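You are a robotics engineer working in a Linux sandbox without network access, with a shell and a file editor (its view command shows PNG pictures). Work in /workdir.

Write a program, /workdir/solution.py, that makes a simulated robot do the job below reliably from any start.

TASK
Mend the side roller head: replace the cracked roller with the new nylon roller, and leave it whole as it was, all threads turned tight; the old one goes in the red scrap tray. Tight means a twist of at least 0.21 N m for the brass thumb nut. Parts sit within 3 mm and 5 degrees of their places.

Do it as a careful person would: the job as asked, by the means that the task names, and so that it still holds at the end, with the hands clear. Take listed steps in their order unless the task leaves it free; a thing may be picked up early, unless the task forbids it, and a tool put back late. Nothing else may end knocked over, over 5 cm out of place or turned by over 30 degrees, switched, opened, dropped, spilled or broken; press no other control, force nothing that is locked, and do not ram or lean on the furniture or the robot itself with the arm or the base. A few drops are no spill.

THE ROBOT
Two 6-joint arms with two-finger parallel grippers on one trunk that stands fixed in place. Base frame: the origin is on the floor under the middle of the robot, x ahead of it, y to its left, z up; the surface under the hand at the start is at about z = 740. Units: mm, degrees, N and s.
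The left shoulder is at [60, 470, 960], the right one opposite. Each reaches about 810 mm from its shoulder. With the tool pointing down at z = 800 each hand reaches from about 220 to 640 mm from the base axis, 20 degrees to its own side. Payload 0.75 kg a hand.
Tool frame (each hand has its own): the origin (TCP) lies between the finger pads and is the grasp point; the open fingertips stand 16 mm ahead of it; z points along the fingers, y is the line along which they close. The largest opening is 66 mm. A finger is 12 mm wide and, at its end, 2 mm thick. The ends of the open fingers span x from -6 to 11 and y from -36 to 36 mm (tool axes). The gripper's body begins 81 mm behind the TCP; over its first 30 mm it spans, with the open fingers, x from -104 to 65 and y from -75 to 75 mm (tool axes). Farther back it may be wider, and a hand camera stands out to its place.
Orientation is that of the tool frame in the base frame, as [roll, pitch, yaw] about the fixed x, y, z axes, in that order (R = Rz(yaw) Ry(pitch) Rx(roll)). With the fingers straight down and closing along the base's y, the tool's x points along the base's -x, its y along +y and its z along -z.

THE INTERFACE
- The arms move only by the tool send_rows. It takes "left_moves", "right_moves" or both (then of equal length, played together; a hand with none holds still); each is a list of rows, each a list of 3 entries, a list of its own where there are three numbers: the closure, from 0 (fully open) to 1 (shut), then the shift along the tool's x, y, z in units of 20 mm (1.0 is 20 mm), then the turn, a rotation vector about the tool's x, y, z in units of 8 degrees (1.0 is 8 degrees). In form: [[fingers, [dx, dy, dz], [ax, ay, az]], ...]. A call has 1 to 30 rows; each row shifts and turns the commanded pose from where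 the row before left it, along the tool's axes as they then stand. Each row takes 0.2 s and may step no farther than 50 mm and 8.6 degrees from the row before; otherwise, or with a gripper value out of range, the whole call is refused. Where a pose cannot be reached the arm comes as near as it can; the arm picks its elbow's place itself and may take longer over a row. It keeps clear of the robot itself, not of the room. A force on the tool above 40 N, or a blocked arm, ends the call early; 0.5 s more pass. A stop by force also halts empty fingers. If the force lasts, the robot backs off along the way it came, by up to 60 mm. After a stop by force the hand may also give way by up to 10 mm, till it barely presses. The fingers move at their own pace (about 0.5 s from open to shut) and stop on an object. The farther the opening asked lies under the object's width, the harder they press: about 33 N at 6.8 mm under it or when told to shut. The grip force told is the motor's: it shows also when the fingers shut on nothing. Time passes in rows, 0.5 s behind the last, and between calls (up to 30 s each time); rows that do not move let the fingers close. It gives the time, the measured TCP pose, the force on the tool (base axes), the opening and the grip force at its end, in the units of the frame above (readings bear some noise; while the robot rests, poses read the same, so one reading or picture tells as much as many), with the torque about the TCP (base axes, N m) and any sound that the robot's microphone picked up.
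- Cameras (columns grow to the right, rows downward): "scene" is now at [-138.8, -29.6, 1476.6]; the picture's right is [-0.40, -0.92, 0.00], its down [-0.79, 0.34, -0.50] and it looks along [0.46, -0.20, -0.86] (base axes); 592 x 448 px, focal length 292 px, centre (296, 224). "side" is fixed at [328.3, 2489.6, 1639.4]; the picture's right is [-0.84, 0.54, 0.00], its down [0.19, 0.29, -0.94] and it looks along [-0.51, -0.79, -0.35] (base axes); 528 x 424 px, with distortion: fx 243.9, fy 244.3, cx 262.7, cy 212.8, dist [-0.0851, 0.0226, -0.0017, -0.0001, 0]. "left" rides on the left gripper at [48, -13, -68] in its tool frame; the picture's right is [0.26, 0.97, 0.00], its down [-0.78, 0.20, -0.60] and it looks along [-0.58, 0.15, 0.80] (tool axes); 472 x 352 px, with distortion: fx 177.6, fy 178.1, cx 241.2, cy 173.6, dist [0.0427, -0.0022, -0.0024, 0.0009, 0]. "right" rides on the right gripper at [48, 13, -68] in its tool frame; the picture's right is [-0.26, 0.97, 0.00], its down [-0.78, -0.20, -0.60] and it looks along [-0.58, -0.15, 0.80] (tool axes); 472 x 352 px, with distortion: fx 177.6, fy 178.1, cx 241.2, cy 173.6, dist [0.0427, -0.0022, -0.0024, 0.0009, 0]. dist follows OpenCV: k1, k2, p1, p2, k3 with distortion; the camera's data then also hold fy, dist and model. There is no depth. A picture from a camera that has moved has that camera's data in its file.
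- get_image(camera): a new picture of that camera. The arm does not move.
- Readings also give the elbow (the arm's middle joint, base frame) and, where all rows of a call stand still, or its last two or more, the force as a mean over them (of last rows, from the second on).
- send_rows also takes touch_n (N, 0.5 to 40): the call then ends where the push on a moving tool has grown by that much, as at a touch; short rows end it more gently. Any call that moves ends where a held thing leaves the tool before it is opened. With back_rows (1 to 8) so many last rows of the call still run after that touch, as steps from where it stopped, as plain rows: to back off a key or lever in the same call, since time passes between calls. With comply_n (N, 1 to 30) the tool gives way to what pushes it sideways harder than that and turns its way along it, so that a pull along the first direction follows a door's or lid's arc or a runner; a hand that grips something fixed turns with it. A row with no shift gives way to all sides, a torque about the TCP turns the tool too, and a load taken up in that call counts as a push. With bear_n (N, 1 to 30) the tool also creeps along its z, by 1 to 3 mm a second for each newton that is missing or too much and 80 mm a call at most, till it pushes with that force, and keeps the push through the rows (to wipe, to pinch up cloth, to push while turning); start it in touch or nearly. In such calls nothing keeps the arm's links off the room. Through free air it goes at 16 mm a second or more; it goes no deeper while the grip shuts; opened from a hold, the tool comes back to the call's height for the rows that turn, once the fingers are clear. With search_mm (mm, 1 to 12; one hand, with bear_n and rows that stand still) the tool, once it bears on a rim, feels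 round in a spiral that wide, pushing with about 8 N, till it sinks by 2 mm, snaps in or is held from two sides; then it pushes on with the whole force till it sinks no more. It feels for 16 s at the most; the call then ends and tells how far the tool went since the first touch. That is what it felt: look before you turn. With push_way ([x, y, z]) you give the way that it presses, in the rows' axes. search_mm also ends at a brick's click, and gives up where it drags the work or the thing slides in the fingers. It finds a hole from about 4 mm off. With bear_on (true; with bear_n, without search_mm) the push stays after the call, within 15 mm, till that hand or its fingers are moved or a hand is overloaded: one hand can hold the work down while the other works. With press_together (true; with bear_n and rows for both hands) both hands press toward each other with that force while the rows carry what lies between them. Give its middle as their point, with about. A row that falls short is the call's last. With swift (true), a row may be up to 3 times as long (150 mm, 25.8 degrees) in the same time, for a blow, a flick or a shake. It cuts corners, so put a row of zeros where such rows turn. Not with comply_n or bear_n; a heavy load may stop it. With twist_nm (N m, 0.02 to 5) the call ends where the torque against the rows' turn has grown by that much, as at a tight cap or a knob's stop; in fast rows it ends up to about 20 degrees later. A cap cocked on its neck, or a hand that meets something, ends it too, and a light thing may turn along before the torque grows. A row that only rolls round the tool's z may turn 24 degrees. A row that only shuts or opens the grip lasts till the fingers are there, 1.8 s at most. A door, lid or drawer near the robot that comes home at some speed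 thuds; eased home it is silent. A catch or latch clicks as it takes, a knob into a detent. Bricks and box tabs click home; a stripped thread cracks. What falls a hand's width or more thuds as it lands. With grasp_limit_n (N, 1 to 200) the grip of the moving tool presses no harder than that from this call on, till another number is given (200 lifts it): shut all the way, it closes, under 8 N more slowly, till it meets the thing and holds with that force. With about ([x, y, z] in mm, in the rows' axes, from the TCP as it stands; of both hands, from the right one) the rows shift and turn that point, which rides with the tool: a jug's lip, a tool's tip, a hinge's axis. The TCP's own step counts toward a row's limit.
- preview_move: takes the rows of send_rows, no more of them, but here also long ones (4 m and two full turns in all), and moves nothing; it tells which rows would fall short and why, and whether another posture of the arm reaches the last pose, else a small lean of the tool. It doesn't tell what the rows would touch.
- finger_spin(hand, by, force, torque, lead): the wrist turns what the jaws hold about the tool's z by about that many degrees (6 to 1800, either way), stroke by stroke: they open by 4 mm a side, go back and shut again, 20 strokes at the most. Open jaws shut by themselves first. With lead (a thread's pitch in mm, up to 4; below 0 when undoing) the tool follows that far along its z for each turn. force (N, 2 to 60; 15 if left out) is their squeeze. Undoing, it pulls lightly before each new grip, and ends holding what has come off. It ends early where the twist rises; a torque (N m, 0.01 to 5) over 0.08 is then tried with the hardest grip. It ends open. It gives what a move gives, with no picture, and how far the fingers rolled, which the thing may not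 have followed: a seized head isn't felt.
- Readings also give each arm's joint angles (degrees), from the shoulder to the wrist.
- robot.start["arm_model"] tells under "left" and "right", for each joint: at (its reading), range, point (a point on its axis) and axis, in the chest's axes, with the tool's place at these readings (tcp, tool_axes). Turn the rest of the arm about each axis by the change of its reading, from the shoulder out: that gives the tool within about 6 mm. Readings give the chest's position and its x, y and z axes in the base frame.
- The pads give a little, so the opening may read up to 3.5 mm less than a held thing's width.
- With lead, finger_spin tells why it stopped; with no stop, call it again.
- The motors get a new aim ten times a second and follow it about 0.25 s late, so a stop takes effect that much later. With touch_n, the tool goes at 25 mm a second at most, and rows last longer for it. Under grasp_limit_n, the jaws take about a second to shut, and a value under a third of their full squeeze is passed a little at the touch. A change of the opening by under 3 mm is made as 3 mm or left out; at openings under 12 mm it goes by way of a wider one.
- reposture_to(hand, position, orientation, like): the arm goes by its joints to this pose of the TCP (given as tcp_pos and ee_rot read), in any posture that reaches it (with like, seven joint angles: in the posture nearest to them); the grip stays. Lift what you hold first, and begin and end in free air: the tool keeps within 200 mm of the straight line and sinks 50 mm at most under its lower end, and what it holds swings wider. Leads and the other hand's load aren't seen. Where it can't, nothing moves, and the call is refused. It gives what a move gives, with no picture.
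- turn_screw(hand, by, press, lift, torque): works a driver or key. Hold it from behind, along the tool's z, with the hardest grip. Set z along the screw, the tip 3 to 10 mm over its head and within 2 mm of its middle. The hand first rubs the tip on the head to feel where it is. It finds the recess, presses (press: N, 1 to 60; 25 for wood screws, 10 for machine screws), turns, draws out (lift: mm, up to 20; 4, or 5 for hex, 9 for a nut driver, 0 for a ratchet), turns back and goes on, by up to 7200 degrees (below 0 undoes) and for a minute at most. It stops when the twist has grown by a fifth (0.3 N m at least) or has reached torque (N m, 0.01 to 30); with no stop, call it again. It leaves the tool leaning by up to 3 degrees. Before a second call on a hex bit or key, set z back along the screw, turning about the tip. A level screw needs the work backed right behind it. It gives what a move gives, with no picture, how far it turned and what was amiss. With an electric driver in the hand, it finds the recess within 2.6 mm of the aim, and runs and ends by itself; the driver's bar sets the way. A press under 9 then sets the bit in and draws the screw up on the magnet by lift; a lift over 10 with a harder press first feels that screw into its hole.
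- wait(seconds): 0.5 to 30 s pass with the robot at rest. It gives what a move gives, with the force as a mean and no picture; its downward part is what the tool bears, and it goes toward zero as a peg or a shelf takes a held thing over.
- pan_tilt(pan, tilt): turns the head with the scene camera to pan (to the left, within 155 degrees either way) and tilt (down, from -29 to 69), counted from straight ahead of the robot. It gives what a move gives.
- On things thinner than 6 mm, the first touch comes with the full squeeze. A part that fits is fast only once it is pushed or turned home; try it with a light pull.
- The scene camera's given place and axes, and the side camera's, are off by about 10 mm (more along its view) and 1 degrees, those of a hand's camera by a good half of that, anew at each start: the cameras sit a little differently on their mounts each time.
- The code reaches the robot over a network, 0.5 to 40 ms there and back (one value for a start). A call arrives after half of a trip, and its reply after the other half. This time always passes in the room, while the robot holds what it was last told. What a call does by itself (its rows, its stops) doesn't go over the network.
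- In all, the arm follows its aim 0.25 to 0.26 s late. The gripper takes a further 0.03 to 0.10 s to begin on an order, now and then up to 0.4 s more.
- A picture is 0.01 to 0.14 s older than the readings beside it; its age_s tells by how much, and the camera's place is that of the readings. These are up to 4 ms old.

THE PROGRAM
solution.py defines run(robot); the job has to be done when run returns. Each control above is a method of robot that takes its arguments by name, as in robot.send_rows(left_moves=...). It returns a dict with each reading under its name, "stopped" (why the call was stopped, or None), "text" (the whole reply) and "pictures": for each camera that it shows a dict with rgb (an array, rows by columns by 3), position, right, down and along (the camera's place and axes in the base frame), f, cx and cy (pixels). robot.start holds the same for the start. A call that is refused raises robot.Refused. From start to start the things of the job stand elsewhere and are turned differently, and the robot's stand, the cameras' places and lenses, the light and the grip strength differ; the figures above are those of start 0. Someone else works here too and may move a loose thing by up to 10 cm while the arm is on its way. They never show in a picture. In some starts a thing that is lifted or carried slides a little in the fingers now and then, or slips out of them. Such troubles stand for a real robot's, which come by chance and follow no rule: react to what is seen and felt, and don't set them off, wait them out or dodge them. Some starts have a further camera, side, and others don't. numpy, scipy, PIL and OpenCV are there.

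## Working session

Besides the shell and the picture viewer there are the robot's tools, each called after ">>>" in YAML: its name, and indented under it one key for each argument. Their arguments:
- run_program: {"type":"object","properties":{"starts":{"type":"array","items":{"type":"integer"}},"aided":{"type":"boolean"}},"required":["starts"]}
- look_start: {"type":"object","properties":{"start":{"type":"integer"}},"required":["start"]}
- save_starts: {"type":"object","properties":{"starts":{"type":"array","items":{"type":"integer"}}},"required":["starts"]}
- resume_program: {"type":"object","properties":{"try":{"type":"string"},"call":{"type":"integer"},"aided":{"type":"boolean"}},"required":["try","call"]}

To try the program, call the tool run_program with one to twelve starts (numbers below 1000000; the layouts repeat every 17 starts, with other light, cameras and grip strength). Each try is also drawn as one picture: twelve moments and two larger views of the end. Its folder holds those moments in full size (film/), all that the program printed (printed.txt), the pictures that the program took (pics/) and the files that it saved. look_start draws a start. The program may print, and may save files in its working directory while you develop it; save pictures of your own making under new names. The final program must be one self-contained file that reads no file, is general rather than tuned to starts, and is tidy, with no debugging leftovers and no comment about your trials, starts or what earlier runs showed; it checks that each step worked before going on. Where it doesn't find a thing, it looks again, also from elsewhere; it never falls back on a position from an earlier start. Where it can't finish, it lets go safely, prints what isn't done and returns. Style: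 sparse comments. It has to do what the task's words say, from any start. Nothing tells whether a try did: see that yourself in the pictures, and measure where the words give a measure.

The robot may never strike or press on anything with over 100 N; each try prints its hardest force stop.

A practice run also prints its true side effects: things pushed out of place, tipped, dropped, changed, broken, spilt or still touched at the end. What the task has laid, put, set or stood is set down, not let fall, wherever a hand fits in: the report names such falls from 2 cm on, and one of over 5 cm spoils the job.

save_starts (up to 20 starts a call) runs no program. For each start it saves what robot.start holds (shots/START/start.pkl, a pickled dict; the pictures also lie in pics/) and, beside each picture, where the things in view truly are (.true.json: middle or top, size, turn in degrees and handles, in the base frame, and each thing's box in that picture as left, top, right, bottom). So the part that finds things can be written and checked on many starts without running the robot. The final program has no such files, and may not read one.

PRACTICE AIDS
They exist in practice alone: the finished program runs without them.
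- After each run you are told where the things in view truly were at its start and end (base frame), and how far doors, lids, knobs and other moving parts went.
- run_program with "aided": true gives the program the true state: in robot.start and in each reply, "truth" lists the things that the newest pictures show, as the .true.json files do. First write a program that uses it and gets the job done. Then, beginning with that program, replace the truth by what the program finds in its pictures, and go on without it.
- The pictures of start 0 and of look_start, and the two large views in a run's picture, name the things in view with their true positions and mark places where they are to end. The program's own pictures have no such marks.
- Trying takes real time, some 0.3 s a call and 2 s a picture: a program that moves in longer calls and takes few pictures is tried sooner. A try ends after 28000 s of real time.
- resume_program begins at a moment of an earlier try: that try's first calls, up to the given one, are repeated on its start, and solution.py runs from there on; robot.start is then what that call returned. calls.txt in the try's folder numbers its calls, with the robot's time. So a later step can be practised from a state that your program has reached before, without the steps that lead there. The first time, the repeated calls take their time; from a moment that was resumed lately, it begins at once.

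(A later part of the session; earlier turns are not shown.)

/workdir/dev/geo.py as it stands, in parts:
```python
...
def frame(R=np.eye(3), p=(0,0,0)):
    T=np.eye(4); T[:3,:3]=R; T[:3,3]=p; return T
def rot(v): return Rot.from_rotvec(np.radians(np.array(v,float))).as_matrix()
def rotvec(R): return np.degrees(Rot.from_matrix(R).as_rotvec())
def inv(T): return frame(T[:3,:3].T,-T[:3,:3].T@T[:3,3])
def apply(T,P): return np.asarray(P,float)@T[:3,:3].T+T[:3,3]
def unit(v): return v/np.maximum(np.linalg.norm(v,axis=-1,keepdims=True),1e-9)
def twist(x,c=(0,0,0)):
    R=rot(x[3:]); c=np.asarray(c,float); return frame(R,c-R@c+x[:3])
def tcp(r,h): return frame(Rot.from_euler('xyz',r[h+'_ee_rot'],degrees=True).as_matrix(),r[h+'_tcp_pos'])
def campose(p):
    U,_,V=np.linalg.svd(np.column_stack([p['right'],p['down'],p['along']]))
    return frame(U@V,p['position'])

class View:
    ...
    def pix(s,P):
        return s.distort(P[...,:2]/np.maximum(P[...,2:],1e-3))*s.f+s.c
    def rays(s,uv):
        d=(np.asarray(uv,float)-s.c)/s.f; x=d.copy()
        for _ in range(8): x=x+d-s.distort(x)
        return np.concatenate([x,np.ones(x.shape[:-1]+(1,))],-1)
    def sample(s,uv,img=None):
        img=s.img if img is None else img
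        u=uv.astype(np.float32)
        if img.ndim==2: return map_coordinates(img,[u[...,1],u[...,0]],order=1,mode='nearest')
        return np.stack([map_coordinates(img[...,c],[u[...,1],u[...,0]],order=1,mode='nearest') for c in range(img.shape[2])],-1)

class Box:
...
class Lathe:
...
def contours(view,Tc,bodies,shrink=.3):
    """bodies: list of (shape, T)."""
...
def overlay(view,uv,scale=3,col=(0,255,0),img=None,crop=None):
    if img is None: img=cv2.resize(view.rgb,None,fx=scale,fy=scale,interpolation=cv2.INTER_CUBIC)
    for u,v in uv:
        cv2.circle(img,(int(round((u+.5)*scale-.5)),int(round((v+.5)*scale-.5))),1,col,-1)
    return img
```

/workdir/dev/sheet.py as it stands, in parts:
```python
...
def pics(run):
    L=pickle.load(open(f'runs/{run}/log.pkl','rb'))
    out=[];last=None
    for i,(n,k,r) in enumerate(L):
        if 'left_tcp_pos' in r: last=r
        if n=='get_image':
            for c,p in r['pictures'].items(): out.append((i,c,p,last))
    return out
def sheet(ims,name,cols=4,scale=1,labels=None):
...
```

View /workdir/tmp/sheet.png

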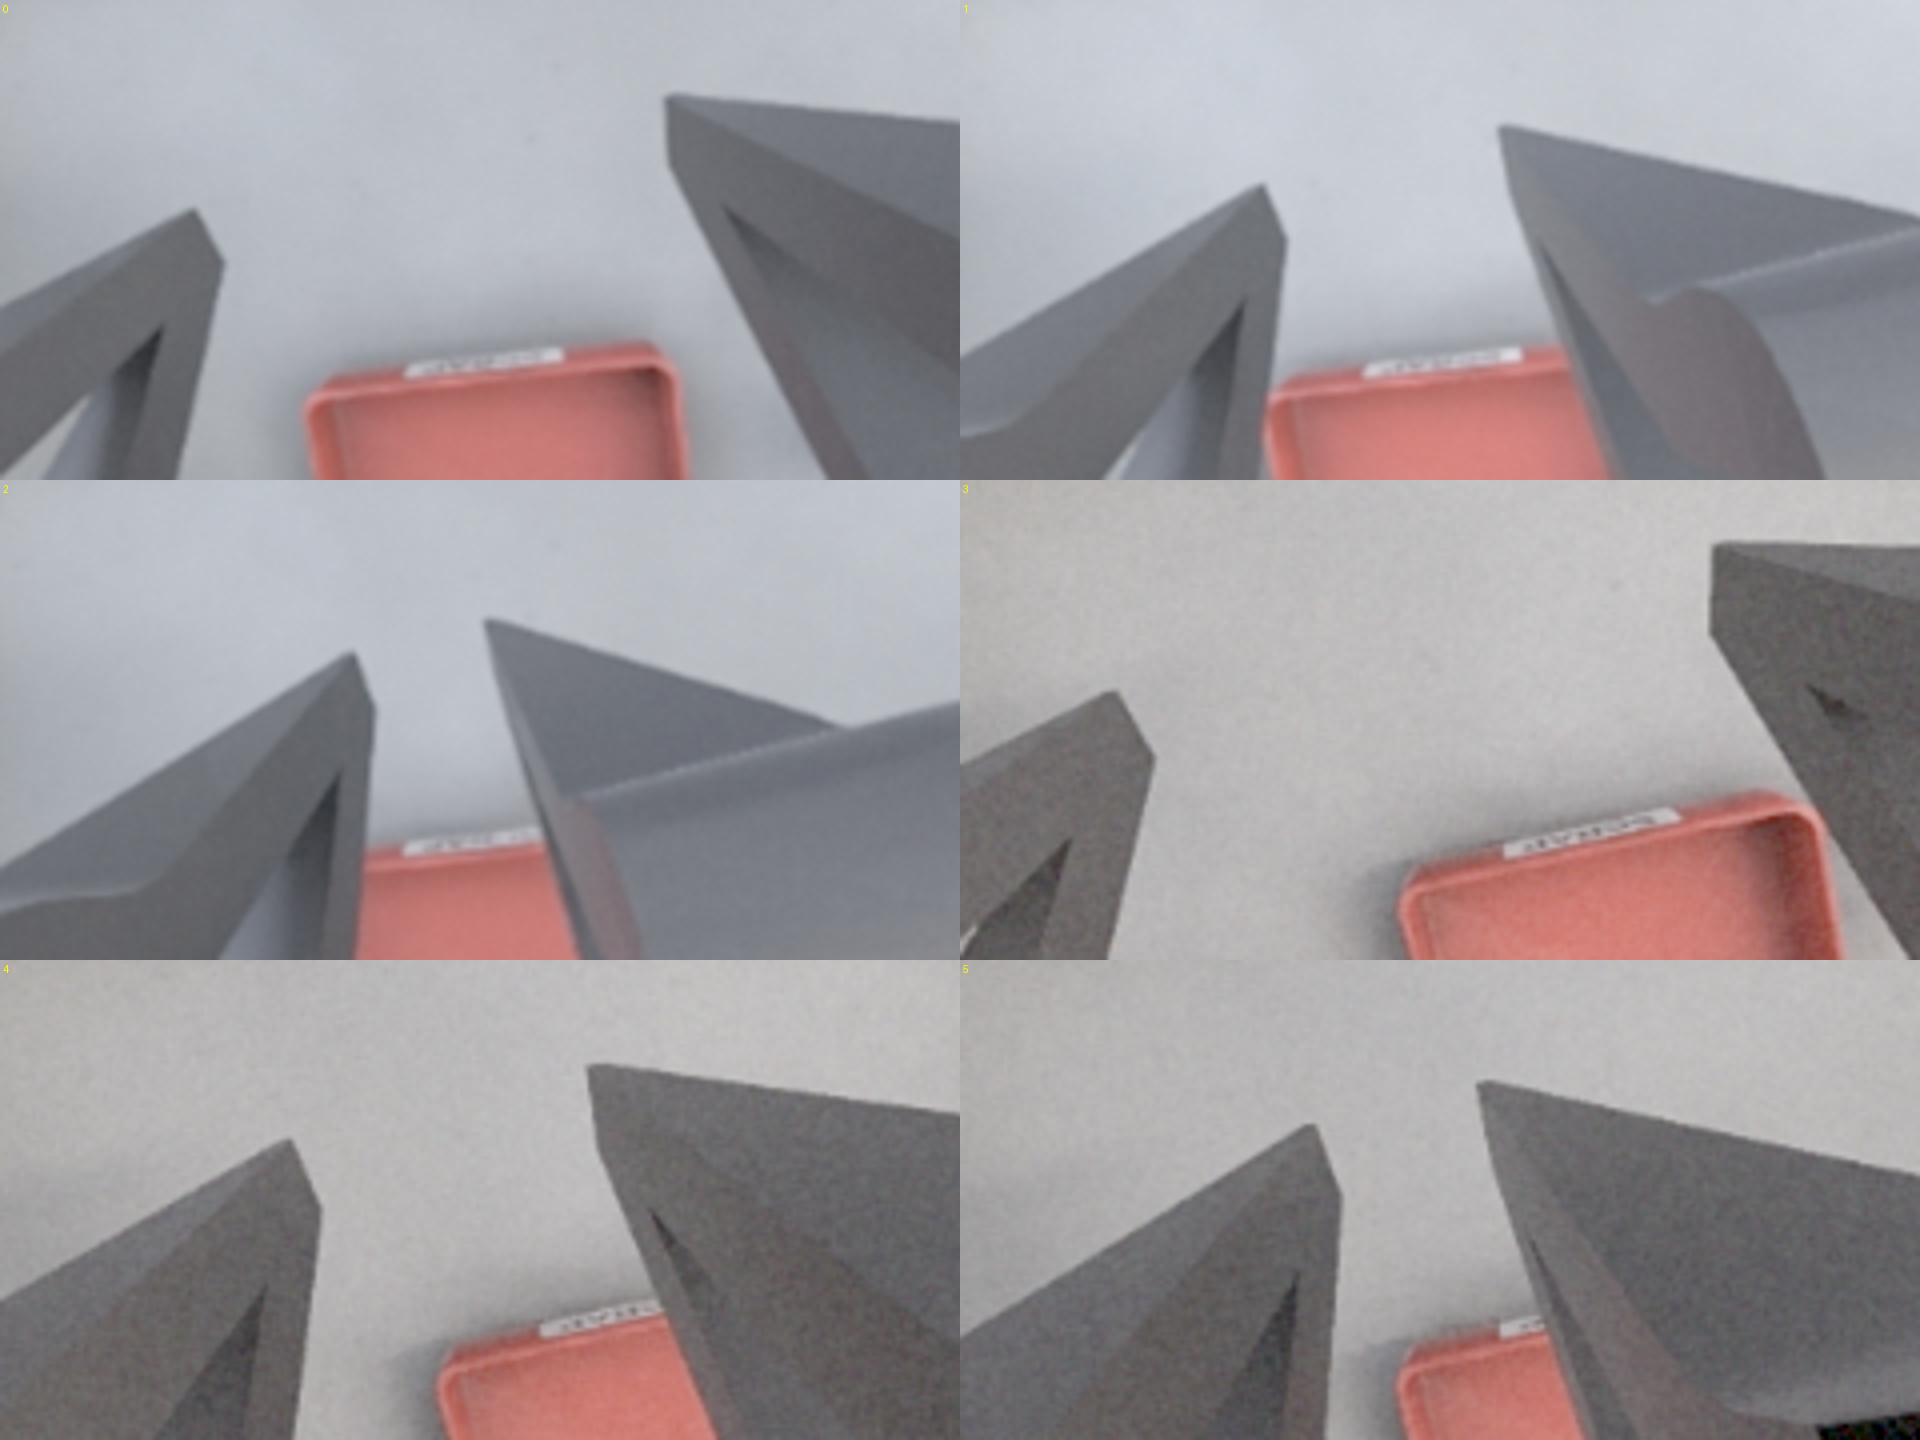

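```bash
cd /workdir; cat > tmp/f.py <<'E'
import sys; sys.path.insert(0,'dev')
from geo import *; from sheet import *
from scipy.optimize import least_squares
from scipy import ndimage as ndi
data=[]
def lines(v):
    g=v.img.mean(2); bg=np.median(g[70:110,200:330]); fg=np.percentile(g[250:,:],20)
    m=(g<(bg*.3+fg*.7)+8); m[:100]=0
    m=cv2.morphologyEx(m.astype(np.uint8),cv2.MORPH_OPEN,np.ones((2,2)))
    out={}
    lab,n=ndi.label(m[:260])
    big=np.argsort(-ndi.sum(m[:260],lab,range(1,n+1)))[:2]+1
    big=sorted(big,key=lambda i:np.nonzero(lab==i)[1].mean())
    for sg,i in zip((-1,1),big):
        ys,xs=np.nonzero(lab==i); sc=ys+sg*xs*0.9; j=np.argmin(sc); out[sg]=np.array([xs[j],ys[j]],float)
    return out
for s in (0,1,8,12,13,14):
    P=pics(f'003_start{s}')
    for h,o in (('right',0),('left',18)):
        X0=inv(tcp(P[o][3],h))@campose(P[o][2])
        V=[(View(P[o+i][2]),P[o+i][3][h+'_width']) for i in range(4)]
        data.append([s,h,X0,V,[lines(v) for v,w in V]])
def segs(m,w,sg):
    ax,ay,a1,a2,bx,by,d2x,d2y,cx,cy=m
    A=np.array([ax,ay,16.]); B=np.array([bx,by,16.]); C=np.array([cx,cy,16.])
    out=np.array([(A+np.array([a1,a2,-1])*1.5,A+np.array([a1,a2,-1])*45),(B+np.array([d2x,d2y,-1])*1.5,B+np.array([d2x,d2y,-1])*22),(A+(C-A)*.15,A+(C-A)*.85)])
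    out[...,1]=sg*(out[...,1]+w/2); return out
m0=np.array([-4.,0,-.2,.03,6,1,.2,.39,6,0])
def edges(v,X,m,w,sg,L):
    out=[]
    for k,(p,q) in enumerate(segs(m,w,sg)):
        t=np.linspace(0,1,(40,25,8)[k])[:,None]; uv=v.pix(apply(inv(X),p+t*(q-p)))
        d=unit(uv[-1]-uv[0]); n=np.array([-d[1],d[0]])*sg*(1,-1,-1)[k]
        ok=(uv[:,0]>5)&(uv[:,0]<466)&(uv[:,1]<345); uv=uv[ok]
        s=np.arange(-L,L+.01,.25); g=v.sample(uv[:,None]+s[None,:,None]*n).mean(2)
        gr=(g[:,4:]-g[:,:-4]); sc=gr/(g[:,:-4]+20)
        j=np.clip(sc.argmax(1),5,gr.shape[1]-6)
        off=[]
        for i,jj in enumerate(j):
            ww=np.maximum(gr[i,jj-5:jj+8],0)**3+1e-9; off.append((s[2:-2][jj-5:jj+8]*ww).sum()/ww.sum())
        out.append(uv+np.array(off)[:,None]*n)
    return out
xs=[]
for s,h,X0,V,tips in data:
    def res(x):
        X=X0@twist(x); r=[]
        for (v,w),t in zip(V[:3],tips):
            for sg in (-1,1): r+=list(v.pix(apply(inv(X),[6,sg*(w/2+.5),16]))-t[sg])
        return np.r_[r,x[3:]/.3,x[:3]/10]
    x=least_squares(res,np.zeros(6),loss='soft_l1').x; xs.append(x); print(s,h,x,abs(res(x)).max().round(1))
xs=np.array(xs); m=m0
for L in (22,14,8,4,3,3):
    obs=[]
    for i,(s,h,X0,V,tips) in enumerate(data):
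        for v,w in V:
            for sg in(-1,1):
                for k,q in enumerate(edges(v,X0@twist(xs[i]),m,w,sg,L if L<8 or 1 else 6)):
                    if k==2 and L>8: continue
                    obs.append((i,w,sg,k,v.rays(q)))
    def res(z,sep=False):
        m=z[:10]; x=z[10:].reshape(-1,6); Xi=[inv(d[2]@twist(a)) for d,a in zip(data,x)]; r=[]
        for i,w,sg,k,ray in obs:
            p,q=apply(Xi[i],segs(m,w,sg)[k]); n=np.cross(p,q); r.append(177*ray@n/np.hypot(n[0],n[1]))
        if sep: return r
        if L>8:
            for i,(s,h,X0,V,tips) in enumerate(data):
                for (v,w),t in zip(V[:3],tips):
                    for sg in (-1,1): r.append(5*(v.pix(apply(Xi[i],[6,sg*(w/2+.5),16]))-t[sg]))
            r.append((m-m0)*[3,3,3,3,3,3,3,3,3,3])
        return np.r_[np.concatenate(r),x[:,3:].ravel()*.3,x[:,:3].ravel()/30,(m[4]-6)*10,(m[8]-m[4])*10]
    z=least_squares(res,np.r_[m,xs.ravel()],loss='cauchy',f_scale=max(.3,L/8),max_nfev=12).x
    m=z[:10]; xs=z[10:].reshape(-1,6); r=res(z); print(L,np.round(m,3).tolist(),np.median(abs(r)))
print(xs, xs.mean(0))
r=res(z,True)
for k in range(3):
  for sg in(-1,1): print(k,sg,[round(float(np.median(np.concatenate([a for a,o in zip(r,obs) if o[3]==k and o[2]==sg and abs(o[1]-w)<2 and data[o[0]][1]==h]))),2) for h in('left','right') for w in(66,50,33,18)])
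pickle.dump((m,{(d[0],d[1]):d[2]@twist(x) for d,x in zip(data,xs)}),open('tmp/f1.pkl','wb'))
ims=[]
for i in (0,3,6,7):
    for v,w in (data[i][3][0],data[i][3][2]):
        X=data[i][2]@twist(xs[i]); t=np.linspace(0,1,30)[:,None]
        ims.append(overlay(v,np.vstack([v.pix(apply(inv(X),p+t*(q-p))) for sg in(-1,1) for p,q in segs(m,w,sg)]),2))
sheet(ims,'tmp/sheet.png',4,.52)
E
time python3 tmp/f.py
```

```text
0 right [-0.78  0.5  15.23 -0.02  0.   -0.15] 1.5
0 left [-2.63  4.22  6.95  0.01  0.05 -0.22] 0.9
1 right [ 4.22  3.53  0.93  0.02 -0.02  0.22] 0.8
1 left [ 7.07  7.46 -9.24  0.02  0.06 -0.34] 1.1
8 right [ 1.4   1.61 -2.83  0.01 -0.03  0.15] 0.7
8 left [ 5.48 -5.22  2.68  0.03  0.06 -0.42] 1.5
12 right [ 1.37  2.28 -3.39 -0.01 -0.01 -0.01] 228.6
12 left [-0.29 -2.35 12.58  0.02  0.03 -0.15] 1.3
13 right [ 1.82  6.74  8.72 -0.   -0.    0.06] 0.9
13 left [ 3.2   1.79  0.9   0.02  0.05 -0.37] 1.2
14 right [ 3.47  6.42 -1.13  0.   -0.04  0.13] 0.7
14 left [ 5.87 -0.98  3.76  0.02  0.05 -0.17] 1.0
22 [-3.292, -0.015, -0.368, 0.103, 6.828, 1.96, 0.199, 0.444, 6.465, -0.0] 0.16012578378983555
14 [-3.595, 0.013, -0.374, 0.105, 6.654, 2.297, 0.199, 0.437, 6.628, -0.0] 0.11372946160365602
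8 [-3.731, -0.064, -0.374, 0.104, 6.001, 1.984, 0.196, 0.435, 6.001, 0.013] 0.08499561263670484
4 [-3.699, -0.075, -0.374, 0.103, 6.0, 1.995, 0.196, 0.433, 6.0, 0.012] 0.08082708378012171
3 [-3.702, -0.074, -0.372, 0.103, 6.0, 1.987, 0.197, 0.433, 6.0, 0.01] 0.07951342259333144
3 [-3.702, -0.074, -0.372, 0.103, 6.0, 1.987, 0.197, 0.433, 6.0, 0.01] 0.07939834405228088
[[ -0.15   1.36  15.65   0.17   0.05  -0.55]
 [ -2.27   4.79   7.13  -0.05  -0.13  -0.11]
 [  4.78   4.63   1.33   0.18   0.19   0.14]
 [  7.25   9.96 -10.14   0.64   0.16  -0.24]
 [  3.33   2.43  -2.52   0.06  -0.64   0.03]
 [  4.12  -3.72   2.23   0.51   1.01  -0.53]
 [  2.5    4.58  -3.8    0.56   0.03  -0.63]
 [ -1.45  -1.51  13.36   0.13   0.83   0.26]
 [  2.81   7.16   9.25  -0.11  -0.23  -0.05]
 [  2.62   3.67   0.77   0.59   0.48  -0.26]
 [  3.42   7.77  -1.57   0.1    0.39   0.33]
 [  5.53   0.36   3.43   0.32   0.38   0.11]] [ 2.71  3.46  2.93  0.26  0.21 -0.12]
0 -1 [-0.05, -0.07, 0.0, 0.14, 0.05, -0.03, 0.0, -0.01]
0 1 [-0.1, -0.01, -0.0, -0.02, 0.01, 0.09, 0.04, -0.13]
1 -1 [0.09, 0.06, 0.05, -0.0, 0.06, 0.01, -0.05, -0.12]
1 1 [-0.04, 0.03, 0.1, 0.17, -0.07, -0.04, -0.02, 0.02]
2 -1 [0.01, 0.05, -0.03, -0.09, -0.06, 0.02, 0.01, 0.02]
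2 1 [0.04, -0.05, -0.05, -0.05, 0.09, 0.02, 0.02, 0.06]
real	1m10.136s
user	1m16.988s
sys	0m0.419s
```

View /workdir/tmp/sheet.png

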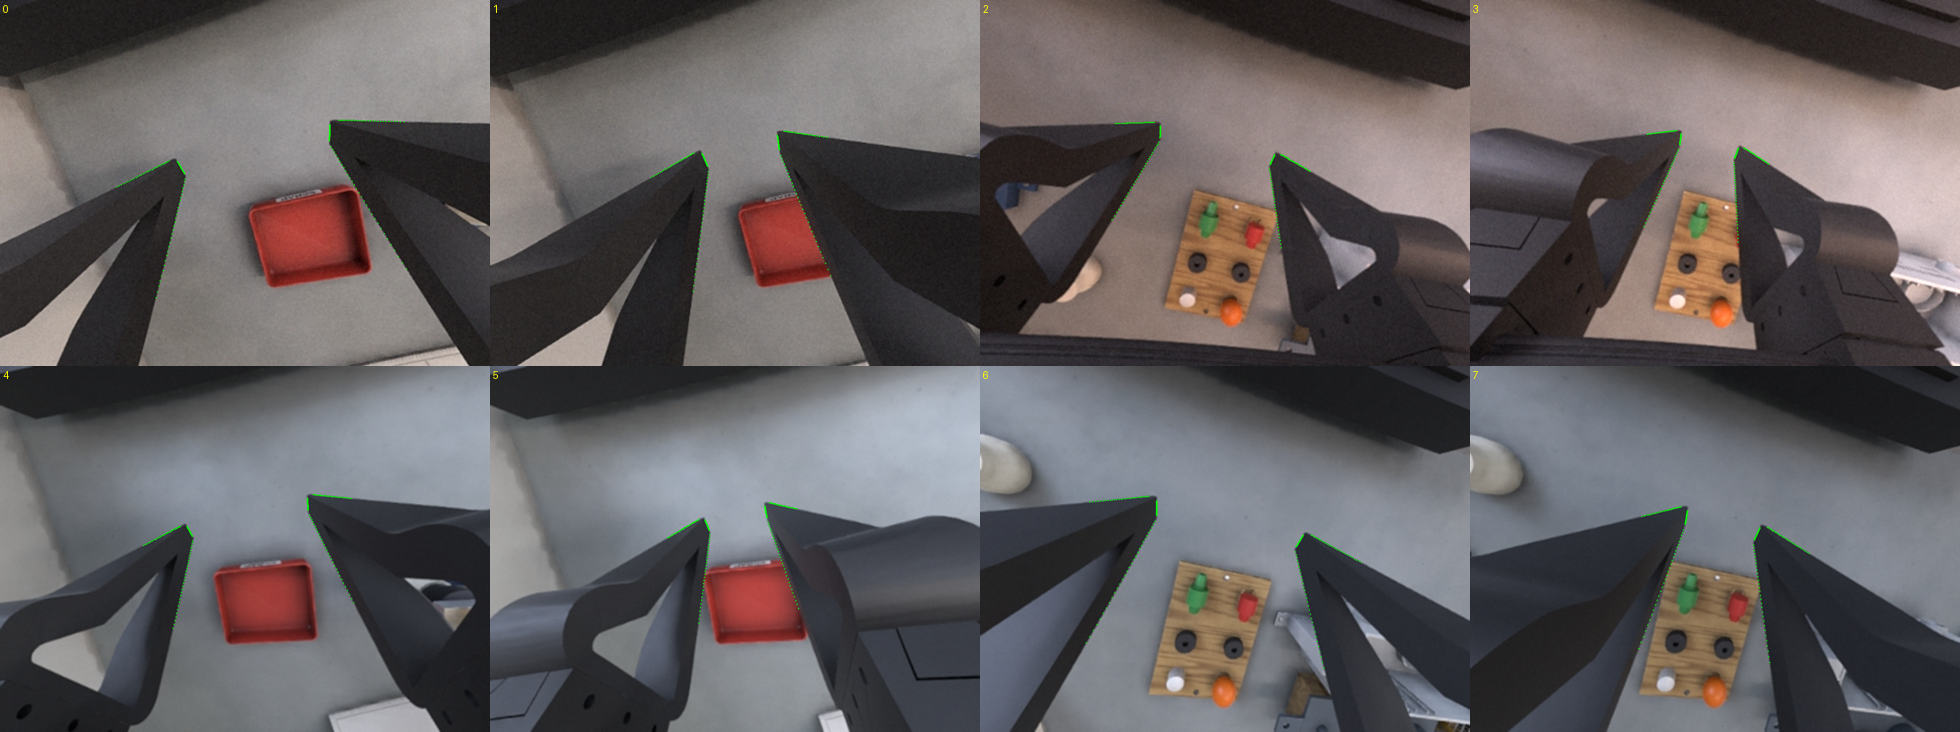

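```bash
cd /workdir; cat >> dev/geo.py <<'E'

def finger_lines(w,sg,DX=4.4):
    A=np.array([-3.70+DX,-.07,16.]); B=np.array([6+DX,1.99,16.]); C=np.array([6+DX,0.,16.])
    a=np.array([-.372,.103,-1]); b=np.array([.197,.433,-1])
    out=np.array([(A+1.5*a,A+45*a),(B+1.5*b,B+22*b),(A+(C-A)*.15,A+(C-A)*.85)])
    out[...,1]=sg*(out[...,1]+w/2); return out
def finger_mask(v,X,w,grow=3):
    m=np.zeros((v.h,v.w),np.uint8)
    for sg in(-1,1):
        (a0,a1),(b0,b1),_=finger_lines(w,sg)
        t=np.linspace(-.035,1.7,20)[:,None]; u=np.linspace(2.6,-.075,20)[:,None]
        P=np.vstack([b0+u*(b1-b0),a0+t*(a1-a0)]); uv=v.pix(apply(inv(X),P))
        uv=np.vstack([uv,uv[-1]+3*(uv[-1]-uv[-6]),[uv[0,0]+sg*900,1500],uv[0]+8*(uv[0]-uv[6])])
        cv2.fillPoly(m,[np.clip(uv,-5000,5000).round().astype(np.int32)],1)
    return cv2.dilate(m,np.ones((2*grow+1,)*2,np.uint8))>0

def find_edges(v,uv,n,L,img=None):
    s=np.arange(-L-1.5,L+1.51,.5)
    g=v.sample(uv[:,None]+s[None,:,None]*n[:,None],img)
    d=np.linalg.norm(g[:,2:]-g[:,:-2],axis=2); s=s[1:-1]
    pk=(d[:,1:-1]>=d[:,:-2])&(d[:,1:-1]>d[:,2:])
    sc=np.where(pk,np.sqrt(d[:,1:-1])*np.exp(-.5*(s[1:-1]/L)**2),0)
    j=sc.argmax(1)+1; i=np.arange(len(j))
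    a,b,c=d[i,j-1],d[i,j],d[i,j+1]
    return s[j]+.25*np.clip((a-c)/np.minimum(a-2*b+c,-1e-6),-1,1),np.where(sc.max(1)>0,b,0)
def coarse(v,uv,n,R=24):
    g=cv2.GaussianBlur(v.img,(0,0),1.2); gx=cv2.Sobel(g,-1,1,0)/8; gy=cv2.Sobel(g,-1,0,1)/8
    o=np.arange(-R,R+1,2); sh=np.stack(np.meshgrid(o,o),-1).reshape(-1,2)
    q=np.round(uv[None]+sh[:,None]).astype(int); x=np.clip(q[...,0],0,v.w-1); y=np.clip(q[...,1],0,v.h-1)
    a=np.linalg.norm(gx[y,x]*n[None,:,:1]+gy[y,x]*n[None,:,1:],axis=2); b=np.linalg.norm(gx[y,x]*n[None,:,1:]-gy[y,x]*n[None,:,:1],axis=2)
    sc=np.clip(a-b,0,5).mean(1)
    return sh[sc.argmax()],sc.max()
def fitcam(v,Tc,bodies,mask,Ls=(8,6,4,3,2,2),do_coarse=True):
    def get(Tc):
        P,n,B,I,uv=contours(v,Tc,bodies); k=~mask[uv[:,1].astype(int),uv[:,0].astype(int)]
        return P[k],n[k],B[k],I[k],uv[k]
    if do_coarse:
        P,n,B,I,uv=get(Tc); sh,sc=coarse(v,uv[::2],n[::2]); c=uv.mean(0)
        a,b=unit(v.rays(c+sh)),unit(v.rays(c)); Tc=Tc@frame(rot(np.degrees(np.cross(a,b))))
    for L in Ls:
        P,n,B,I,uv=get(Tc); e,st=find_edges(v,uv,n,L); w0=np.clip(st/15,0,1)
        Pc=apply(inv(Tc),P)
        J=np.stack([((v.pix(apply(inv(twist(d*1e-2)),Pc))-uv)*n).sum(1)*100 for d in np.eye(6)],1)
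        x=np.zeros(6)
        for it in range(8):
            r=e-J@x; w=w0/(1+(r/(L/4 if it>1 else L/2))**2)**2
            x=np.linalg.solve(J.T@(J*w[:,None])+np.diag([.02]*3+[.3]*3)*L*L/4,J.T@(w*e))
        Tc=Tc@twist(x)
    r=e-J@x
    return Tc,dict(P=P,n=n,B=B,I=I,uv=uv+n*(J@x)[:,None],q=uv+n*e[:,None],r=r,st=st,good=float(np.mean((abs(r)<.8)&(st>5))))
E
cat > tmp/g.py <<'E'
import sys; sys.path.insert(0,'dev')
from geo import *; from sheet import *
m,XS=pickle.load(open('tmp/f1.pkl','rb'))
D0=dict(bx=40,by=130,bz=20,hub=7,hubz=4,nr=15,nb=3.5,s1=18,sz=14,s2=23,n0=24,n1=28,z1=8,n2=28,z2=16,n3=24,z3=24,n4=20,z4=32,n5=20,hole=4.2)
def model(d,H):
    base=Box([-d['bx'],-d['by'],0],[d['bx'],d['by'],d['bz']]); bar=Box([-14,-110,93],[14,110,105])
    nut=Lathe([(d['hub'],0),(d['hub'],d['hubz']),(d['nr'],d['hubz']),(d['nr'],16)],[(d['nr'],d['hubz']),(d['nr'],16),(d['nb'],16)])
    steel=Lathe([(d['s1'],0),(d['s1'],d['sz']),(d['s2'],d['sz']),(d['s2'],28)],[(d['s1'],0),(d['s2'],d['sz']),(d['s2'],28)])
    pr=[(d['n0'],0),(d['n1'],d['z1']),(d['n2'],d['z2']),(d['n3'],d['z3']),(d['n4'],d['z4']),(d['n5'],40)]
    ny=Lathe(pr,[pr[0],pr[-1]])
    return [(base,H),(bar,H)]+[(nut,H@frame(p=(0,y,105))) for y in(-85,85)]+[(steel,H@frame(p=(0,y,64))) for y in(-85,0,85)]+[(ny,H@frame(p=(0,y,24))) for y in(-85,0,85)]
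if __name__=='__main__':
  out=[];ims=[]
  for s in (0,1,8,12,13,14):
    P=pics(f'003_start{s}')
    c=[t['centre'] for t in P[0][3]['truth'] if t['name']=='tie bar'] or [t['centre'] for t in P[4][2] and P[5][3]['truth'] if t['name']=='tie bar']
    H=frame(p=(c[0][0],c[0][1],740))
    for h,o in (('right',0),('left',18)):
        X=frame(p=(4.4,0,0))@XS[s,h]
        for i in range(o+4,o+18):
            v=View(P[i][2]); T=tcp(P[i][3],h); mask=finger_mask(v,X,66)
            Tc,info=fitcam(v,T@X,model(D0,H),mask)
            out.append(dict(s=s,h=h,i=i,Tc=Tc,T=T,X=X,H=H,good=info['good'],q=P[i][3][h+'_joint angles']))
            E=Tc@inv(X)
            if s==12:
                print(s,h,i,E[:3,3]-T[:3,3],rotvec(E[:3,:3]@T[:3,:3].T),round(info['good'],2))
                if i in(4,5,7,11,13,14,16,23,25,29,32,34): ims.append(overlay(v,info['uv'],2))
  pickle.dump(out,open('tmp/poses.pkl','wb'))
  sheet(ims,'tmp/sheet.png',4,.52)
E
time python3 tmp/g.py
```

```text
12 right 4 [-0.05 -0.81  1.77] [-1.91 -1.78  3.49] 0.45
12 right 5 [ 1.17 -1.54  2.27] [-1.84 -1.73  4.42] 0.66
12 right 6 [ 1.6  -1.9   0.07] [-3.15 -1.95  4.44] 0.73
12 right 7 [ 0.94 -3.12 -0.86] [-3.21 -1.32  4.55] 0.68
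12 right 8 [ 1.33 -1.5   0.67] [-3.04 -1.9   4.47] 0.73
12 right 9 [ 0.91 -0.02  2.06] [-2.49 -1.76  1.67] 0.42
12 right 10 [ 1.4  -0.4   0.51] [-1.85 -1.39  4.65] 0.75
12 right 11 [ 0.47 -0.47  0.02] [-1.48 -0.71  4.61] 0.72
12 right 12 [ 1.24 -0.88  1.02] [-1.69 -1.56  4.75] 0.78
12 right 13 [-2.16 -0.39  1.53] [-1.04 -2.28  2.33] 0.43
12 right 14 [1.23 2.25 5.23] [-2.93 -0.53  0.63] 0.38
12 right 15 [-0.71 -0.45  1.25] [-2.   -2.82  3.12] 0.48
12 right 16 [ 6.01  2.36 -0.71] [-3.55 -2.02  2.91] 0.57
12 right 17 [ 2.75 -0.32 -1.03] [-2.38 -1.83  4.27] 0.58
12 left 22 [7.5  8.14 0.64] [2.56 1.81 2.1 ] 0.66
12 left 23 [3.05 9.45 1.13] [ 1.92 -0.07  2.29] 0.59
12 left 24 [6.89 6.9  0.94] [2.33 2.15 2.19] 0.68
12 left 25 [4.83 7.02 0.17] [2.12 1.8  1.94] 0.59
12 left 26 [7.18 7.5  0.76] [2.25 2.09 2.02] 0.68
12 left 27 [3.31 8.97 1.33] [ 2.02 -0.06  2.36] 0.59
12 left 28 [4.45 9.42 1.27] [3.25 0.48 1.91] 0.63
12 left 29 [3.85 9.65 0.38] [3.85 0.77 1.44] 0.71
12 left 30 [4.9  9.01 0.56] [3.25 0.67 2.19] 0.58
12 left 31 [ 4.55  7.82 -2.9 ] [1.96 1.46 1.4 ] 0.48
12 left 32 [ 9.47 11.64 -1.4 ] [ 1.67 -0.03  2.62] 0.58
12 left 33 [1.98 9.4  1.13] [ 2.25 -0.52  1.97] 0.54
12 left 34 [ 9.99 12.86 -2.36] [ 1.64 -0.7   2.41] 0.53
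12 left 35 [ 6.75  8.96 -1.21] [2.88 0.32 2.2 ] 0.57
real	0m34.537s
user	0m33.458s
sys	0m1.048s
```

View /workdir/tmp/sheet.png

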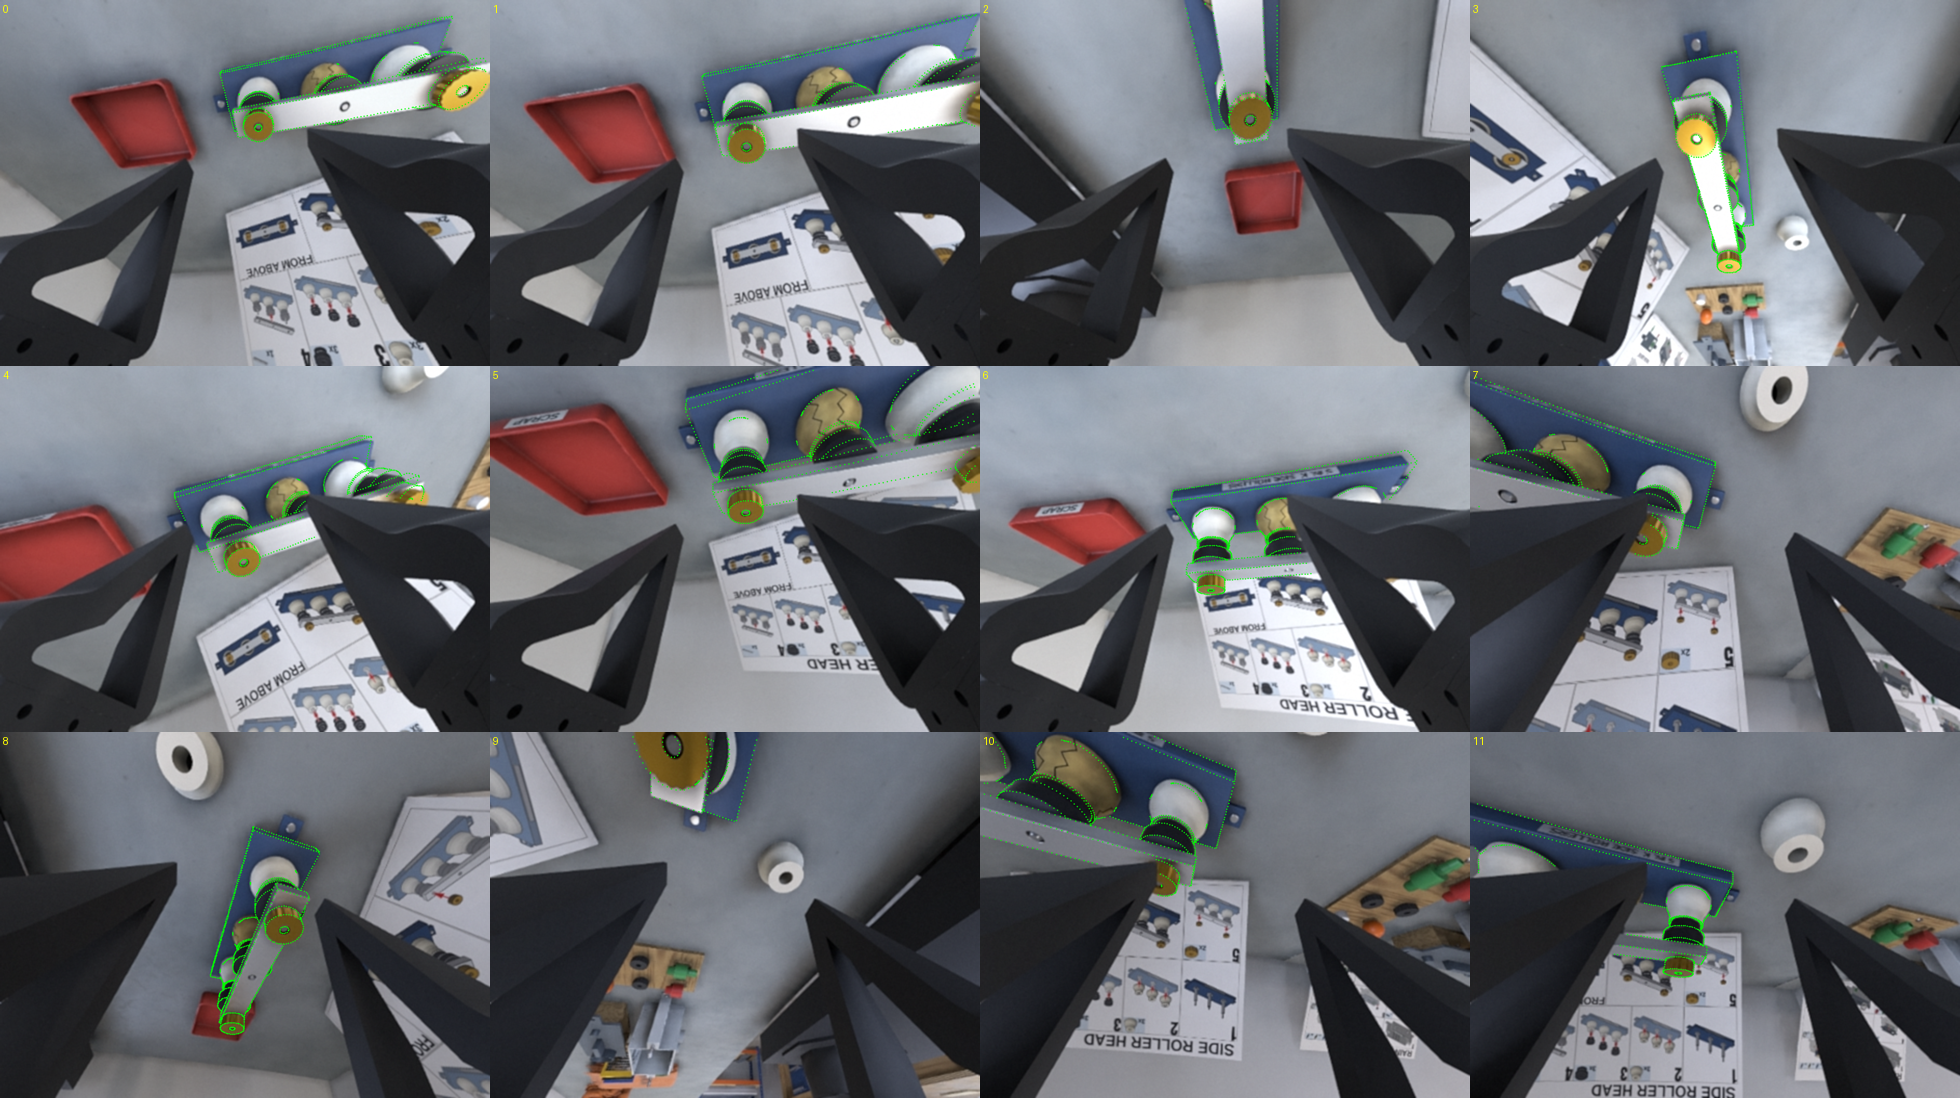

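```bash
cd /workdir; cat > tmp/ba.py <<'E'
import sys; sys.path.insert(0,'dev'); sys.path.insert(0,'tmp')
from geo import *; from sheet import *
from scipy.spatial import cKDTree
ZS=[0,3,7,11,15,20,25,30,35,40]
D0=dict(bx=40,by=130,bz=20,hub=7,hubz=4,nr=15,nb=3.5,s1=18,sz=14,s2=23,st=28,ax=14,ay=110,az0=93,az1=105,nt=16)
for z,r in zip(ZS,[24,26,28,28,27,25.5,23,21,20,20]): D0[f'n{z}']=r
def model(d,H):
    base=Box([-d['bx'],-d['by'],0],[d['bx'],d['by'],d['bz']]); bar=Box([-d['ax'],-d['ay'],d['az0']],[d['ax'],d['ay'],d['az1']])
    nut=Lathe([(d['hub'],0),(d['hub'],d['hubz']),(d['nr'],d['hubz']),(d['nr'],d['nt'])],[(d['nr'],d['hubz']),(d['nr'],d['nt']),(d['nb'],d['nt'])])
    steel=Lathe([(d['s1'],0),(d['s1'],d['sz']),(d['s2'],d['sz']),(d['s2'],d['st'])],[(d['s1'],0),(d['s2'],d['sz']),(d['s2'],d['st'])])
    pr=[(d[f'n{z}'],z) for z in ZS]
    ny=Lathe(pr,pr[:5]+[pr[-1]])
    return [(base,H),(bar,H)]+[(nut,H@frame(p=(0,y,105))) for y in(-85,85)]+[(steel,H@frame(p=(0,y,64))) for y in(-85,0,85)]+[(ny,H@frame(p=(0,y,24))) for y in(-85,0,85)]
_o=Lathe.outline
def outline(s,C):
    P,D,I=_o(s,C)
    if len(s.prof)>8:   # smooth: rings only where they are silhouettes
        keep=np.ones(len(P),bool)
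        for i in range(1,5):
            k=I==i; rad=unit(P[k]*[1,1,0]); f=[]
            for a,b in((s.prof[i-1],s.prof[i]),(s.prof[i],s.prof[i+1])):
                t=b-a; f.append(((rad*t[1]+[0,0,-t[0]])*(C-P[k])).sum(1)>0)
            keep[k]=f[0]!=f[1]
        return P[keep],D[keep],I[keep]
    return P,D,I
Lathe.outline=outline
if __name__=='__main__':
  out=pickle.load(open('tmp/poses.pkl','rb')); PP={s:pics(f'003_start{s}') for s in (0,1,8,12,13,14)}
  for o in out: o['v']=View(PP[o['s']][o['i']][2]); o['mask']=finger_mask(o['v'],o['X'],66)
  d=dict(D0); keys=[k for k in d if k not in('az1',)]
  for it,Ls in enumerate([(5,4,3),(5,4,3,3),(4,3,2.5),(3,2),(2,2),(2,)]):
    # restart poor ones from the best neighbour's error
    if it in(1,2,3):
      for o in out:
        best=max([p for p in out if p['s']==o['s'] and p['h']==o['h']],key=lambda p:p['good'])
        if o['good']<best['good']-.12:
            E=best['Tc']@inv(best['X']); T=o['T'].copy(); T[:3,3]+=E[:3,3]-best['T'][:3,3]; T[:3,:3]=E[:3,:3]@best['T'][:3,:3].T@T[:3,:3]
            Tc,info=fitcam(o['v'],T@o['X'],model(d,o['H']),o['mask'],(6,4,3,2,2),False)
            if info['good']>o['good']: o['Tc']=Tc
    A=np.zeros((len(keys),)*2); b=np.zeros(len(keys))
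    for o in out:
        v=o['v']; o['Tc'],info=fitcam(v,o['Tc'],model(d,o['H']),o['mask'],Ls,False); o['good']=info['good']; o['info']=info
        if info['good']<.45 or (o['i']%18 not in(4,5,7,11,13,14,16,17)): continue
        Tc=o['Tc']; P,n,B,I,uv=contours(v,Tc,model(d,o['H'])); k=~o['mask'][uv[:,1].astype(int),uv[:,0].astype(int)]; P,n,B,I,uv=P[k],n[k],B[k],I[k],uv[k]
        L=Ls[-1]+1; e,st=find_edges(v,uv,n,L); w=np.clip(st/15,0,1)/(1+(e/(L/2.5))**2)**2
        Pc=apply(inv(Tc),P); J=[((v.pix(apply(inv(twist(x*1e-2)),Pc))-uv)*n).sum(1)*100 for x in np.eye(6)]
        for k in keys:
            dd=dict(d); dd[k]+=.01; C=Tc[:3,3]; Q=[];K=[]
            for bi,(sh,T) in enumerate(model(dd,o['H'])):
                p,_,ii=sh.outline(apply(inv(T),C)); Q.append(np.c_[apply(T,p),ii*10+bi*5000])
            Q=np.vstack(Q); ds,j=cKDTree(Q).query(np.c_[P,I*10+B*5000])
            J.append(np.where(ds<.05,((v.pix(apply(inv(Tc),Q[j,:3]))-uv)*n).sum(1)*100,0))
        J=np.array(J).T; Hs=J.T@(J*w[:,None]); g=J.T@(w*e); K=Hs[6:,:6]@np.linalg.inv(Hs[:6,:6]+1e-3*np.eye(6))
        A+=Hs[6:,6:]-K@Hs[:6,6:]; b+=g[6:]-K@g[:6]
    x=np.linalg.solve(A+np.eye(len(keys))*5,b)
    for k,a in zip(keys,x): d[k]+=a*1.3
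    print(it,np.mean([o['good'] for o in out]).round(3),{k:round(float(a),1) for k,a in d.items()},flush=True)
  ims=[overlay(o['v'],o['info']['uv'],3)[:660,350:1300] for o in out if (o['s'],o['i']) in((12,14),(12,16),(14,32),(14,11))]
  sheet(ims,'tmp/sheet.png',2,1)
  for o in out: del o['v'],o['mask'],o['info']
  pickle.dump((d,out),open('tmp/poses2.pkl','wb'))
E
time python3 tmp/ba.py
```

```text
0 0.627 {'bx': 41.2, 'by': 129.6, 'bz': 17.7, 'hub': 7.0, 'hubz': 4.6, 'nr': 14.7, 'nb': 3.5, 's1': 18.5, 'sz': 14.2, 's2': 22.8, 'st': 27.9, 'ax': 14.0, 'ay': 110.0, 'az0': 93.4, 'az1': 105.0, 'nt': 16.1, 'n0': 26.9, 'n3': 28.7, 'n7': 28.9, 'n11': 28.2, 'n15': 27.4, 'n20': 25.0, 'n25': 22.1, 'n30': 20.8, 'n35': 20.0, 'n40': 19.4}
1 0.744 {'bx': 41.8, 'by': 130.0, 'bz': 16.4, 'hub': 7.0, 'hubz': 5.1, 'nr': 14.7, 'nb': 3.5, 's1': 19.1, 'sz': 14.5, 's2': 22.8, 'st': 27.9, 'ax': 14.0, 'ay': 110.0, 'az0': 93.3, 'az1': 105.0, 'nt': 16.1, 'n0': 27.6, 'n3': 28.7, 'n7': 28.3, 'n11': 28.4, 'n15': 27.2, 'n20': 24.6, 'n25': 22.0, 'n30': 20.7, 'n35': 19.9, 'n40': 19.5}
2 0.789 {'bx': 41.8, 'by': 130.0, 'bz': 16.2, 'hub': 7.0, 'hubz': 5.2, 'nr': 14.7, 'nb': 3.4, 's1': 18.7, 'sz': 15.0, 's2': 22.8, 'st': 27.9, 'ax': 14.0, 'ay': 109.9, 'az0': 93.3, 'az1': 105.0, 'nt': 16.1, 'n0': 27.7, 'n3': 28.4, 'n7': 28.2, 'n11': 28.2, 'n15': 27.0, 'n20': 24.5, 'n25': 21.9, 'n30': 20.6, 'n35': 19.8, 'n40': 19.5}
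3 0.796 {'bx': 41.9, 'by': 130.0, 'bz': 16.1, 'hub': 7.0, 'hubz': 5.2, 'nr': 14.7, 'nb': 3.5, 's1': 19.1, 'sz': 15.4, 's2': 22.8, 'st': 27.9, 'ax': 14.0, 'ay': 110.0, 'az0': 93.3, 'az1': 105.0, 'nt': 16.0, 'n0': 27.8, 'n3': 28.3, 'n7': 28.2, 'n11': 28.2, 'n15': 26.9, 'n20': 24.5, 'n25': 21.8, 'n30': 20.6, 'n35': 19.9, 'n40': 19.6}
4 0.805 {'bx': 41.9, 'by': 130.0, 'bz': 16.0, 'hub': 7.0, 'hubz': 5.1, 'nr': 14.7, 'nb': 3.5, 's1': 19.4, 'sz': 15.6, 's2': 22.8, 'st': 27.9, 'ax': 14.0, 'ay': 109.9, 'az0': 93.2, 'az1': 105.0, 'nt': 16.0, 'n0': 27.9, 'n3': 28.2, 'n7': 28.2, 'n11': 28.2, 'n15': 26.9, 'n20': 24.4, 'n25': 21.8, 'n30': 20.6, 'n35': 19.9, 'n40': 19.6}
5 0.809 {'bx': 42.0, 'by': 130.0, 'bz': 16.0, 'hub': 7.0, 'hubz': 5.1, 'nr': 14.7, 'nb': 3.5, 's1': 19.5, 'sz': 15.7, 's2': 22.8, 'st': 27.8, 'ax': 14.0, 'ay': 109.9, 'az0': 93.2, 'az1': 105.0, 'nt': 16.0, 'n0': 27.9, 'n3': 28.2, 'n7': 28.2, 'n11': 28.2, 'n15': 26.9, 'n20': 24.4, 'n25': 21.7, 'n30': 20.6, 'n35': 20.0, 'n40': 19.6}
real	2m40.871s
user	2m43.421s
sys	0m0.679s
```

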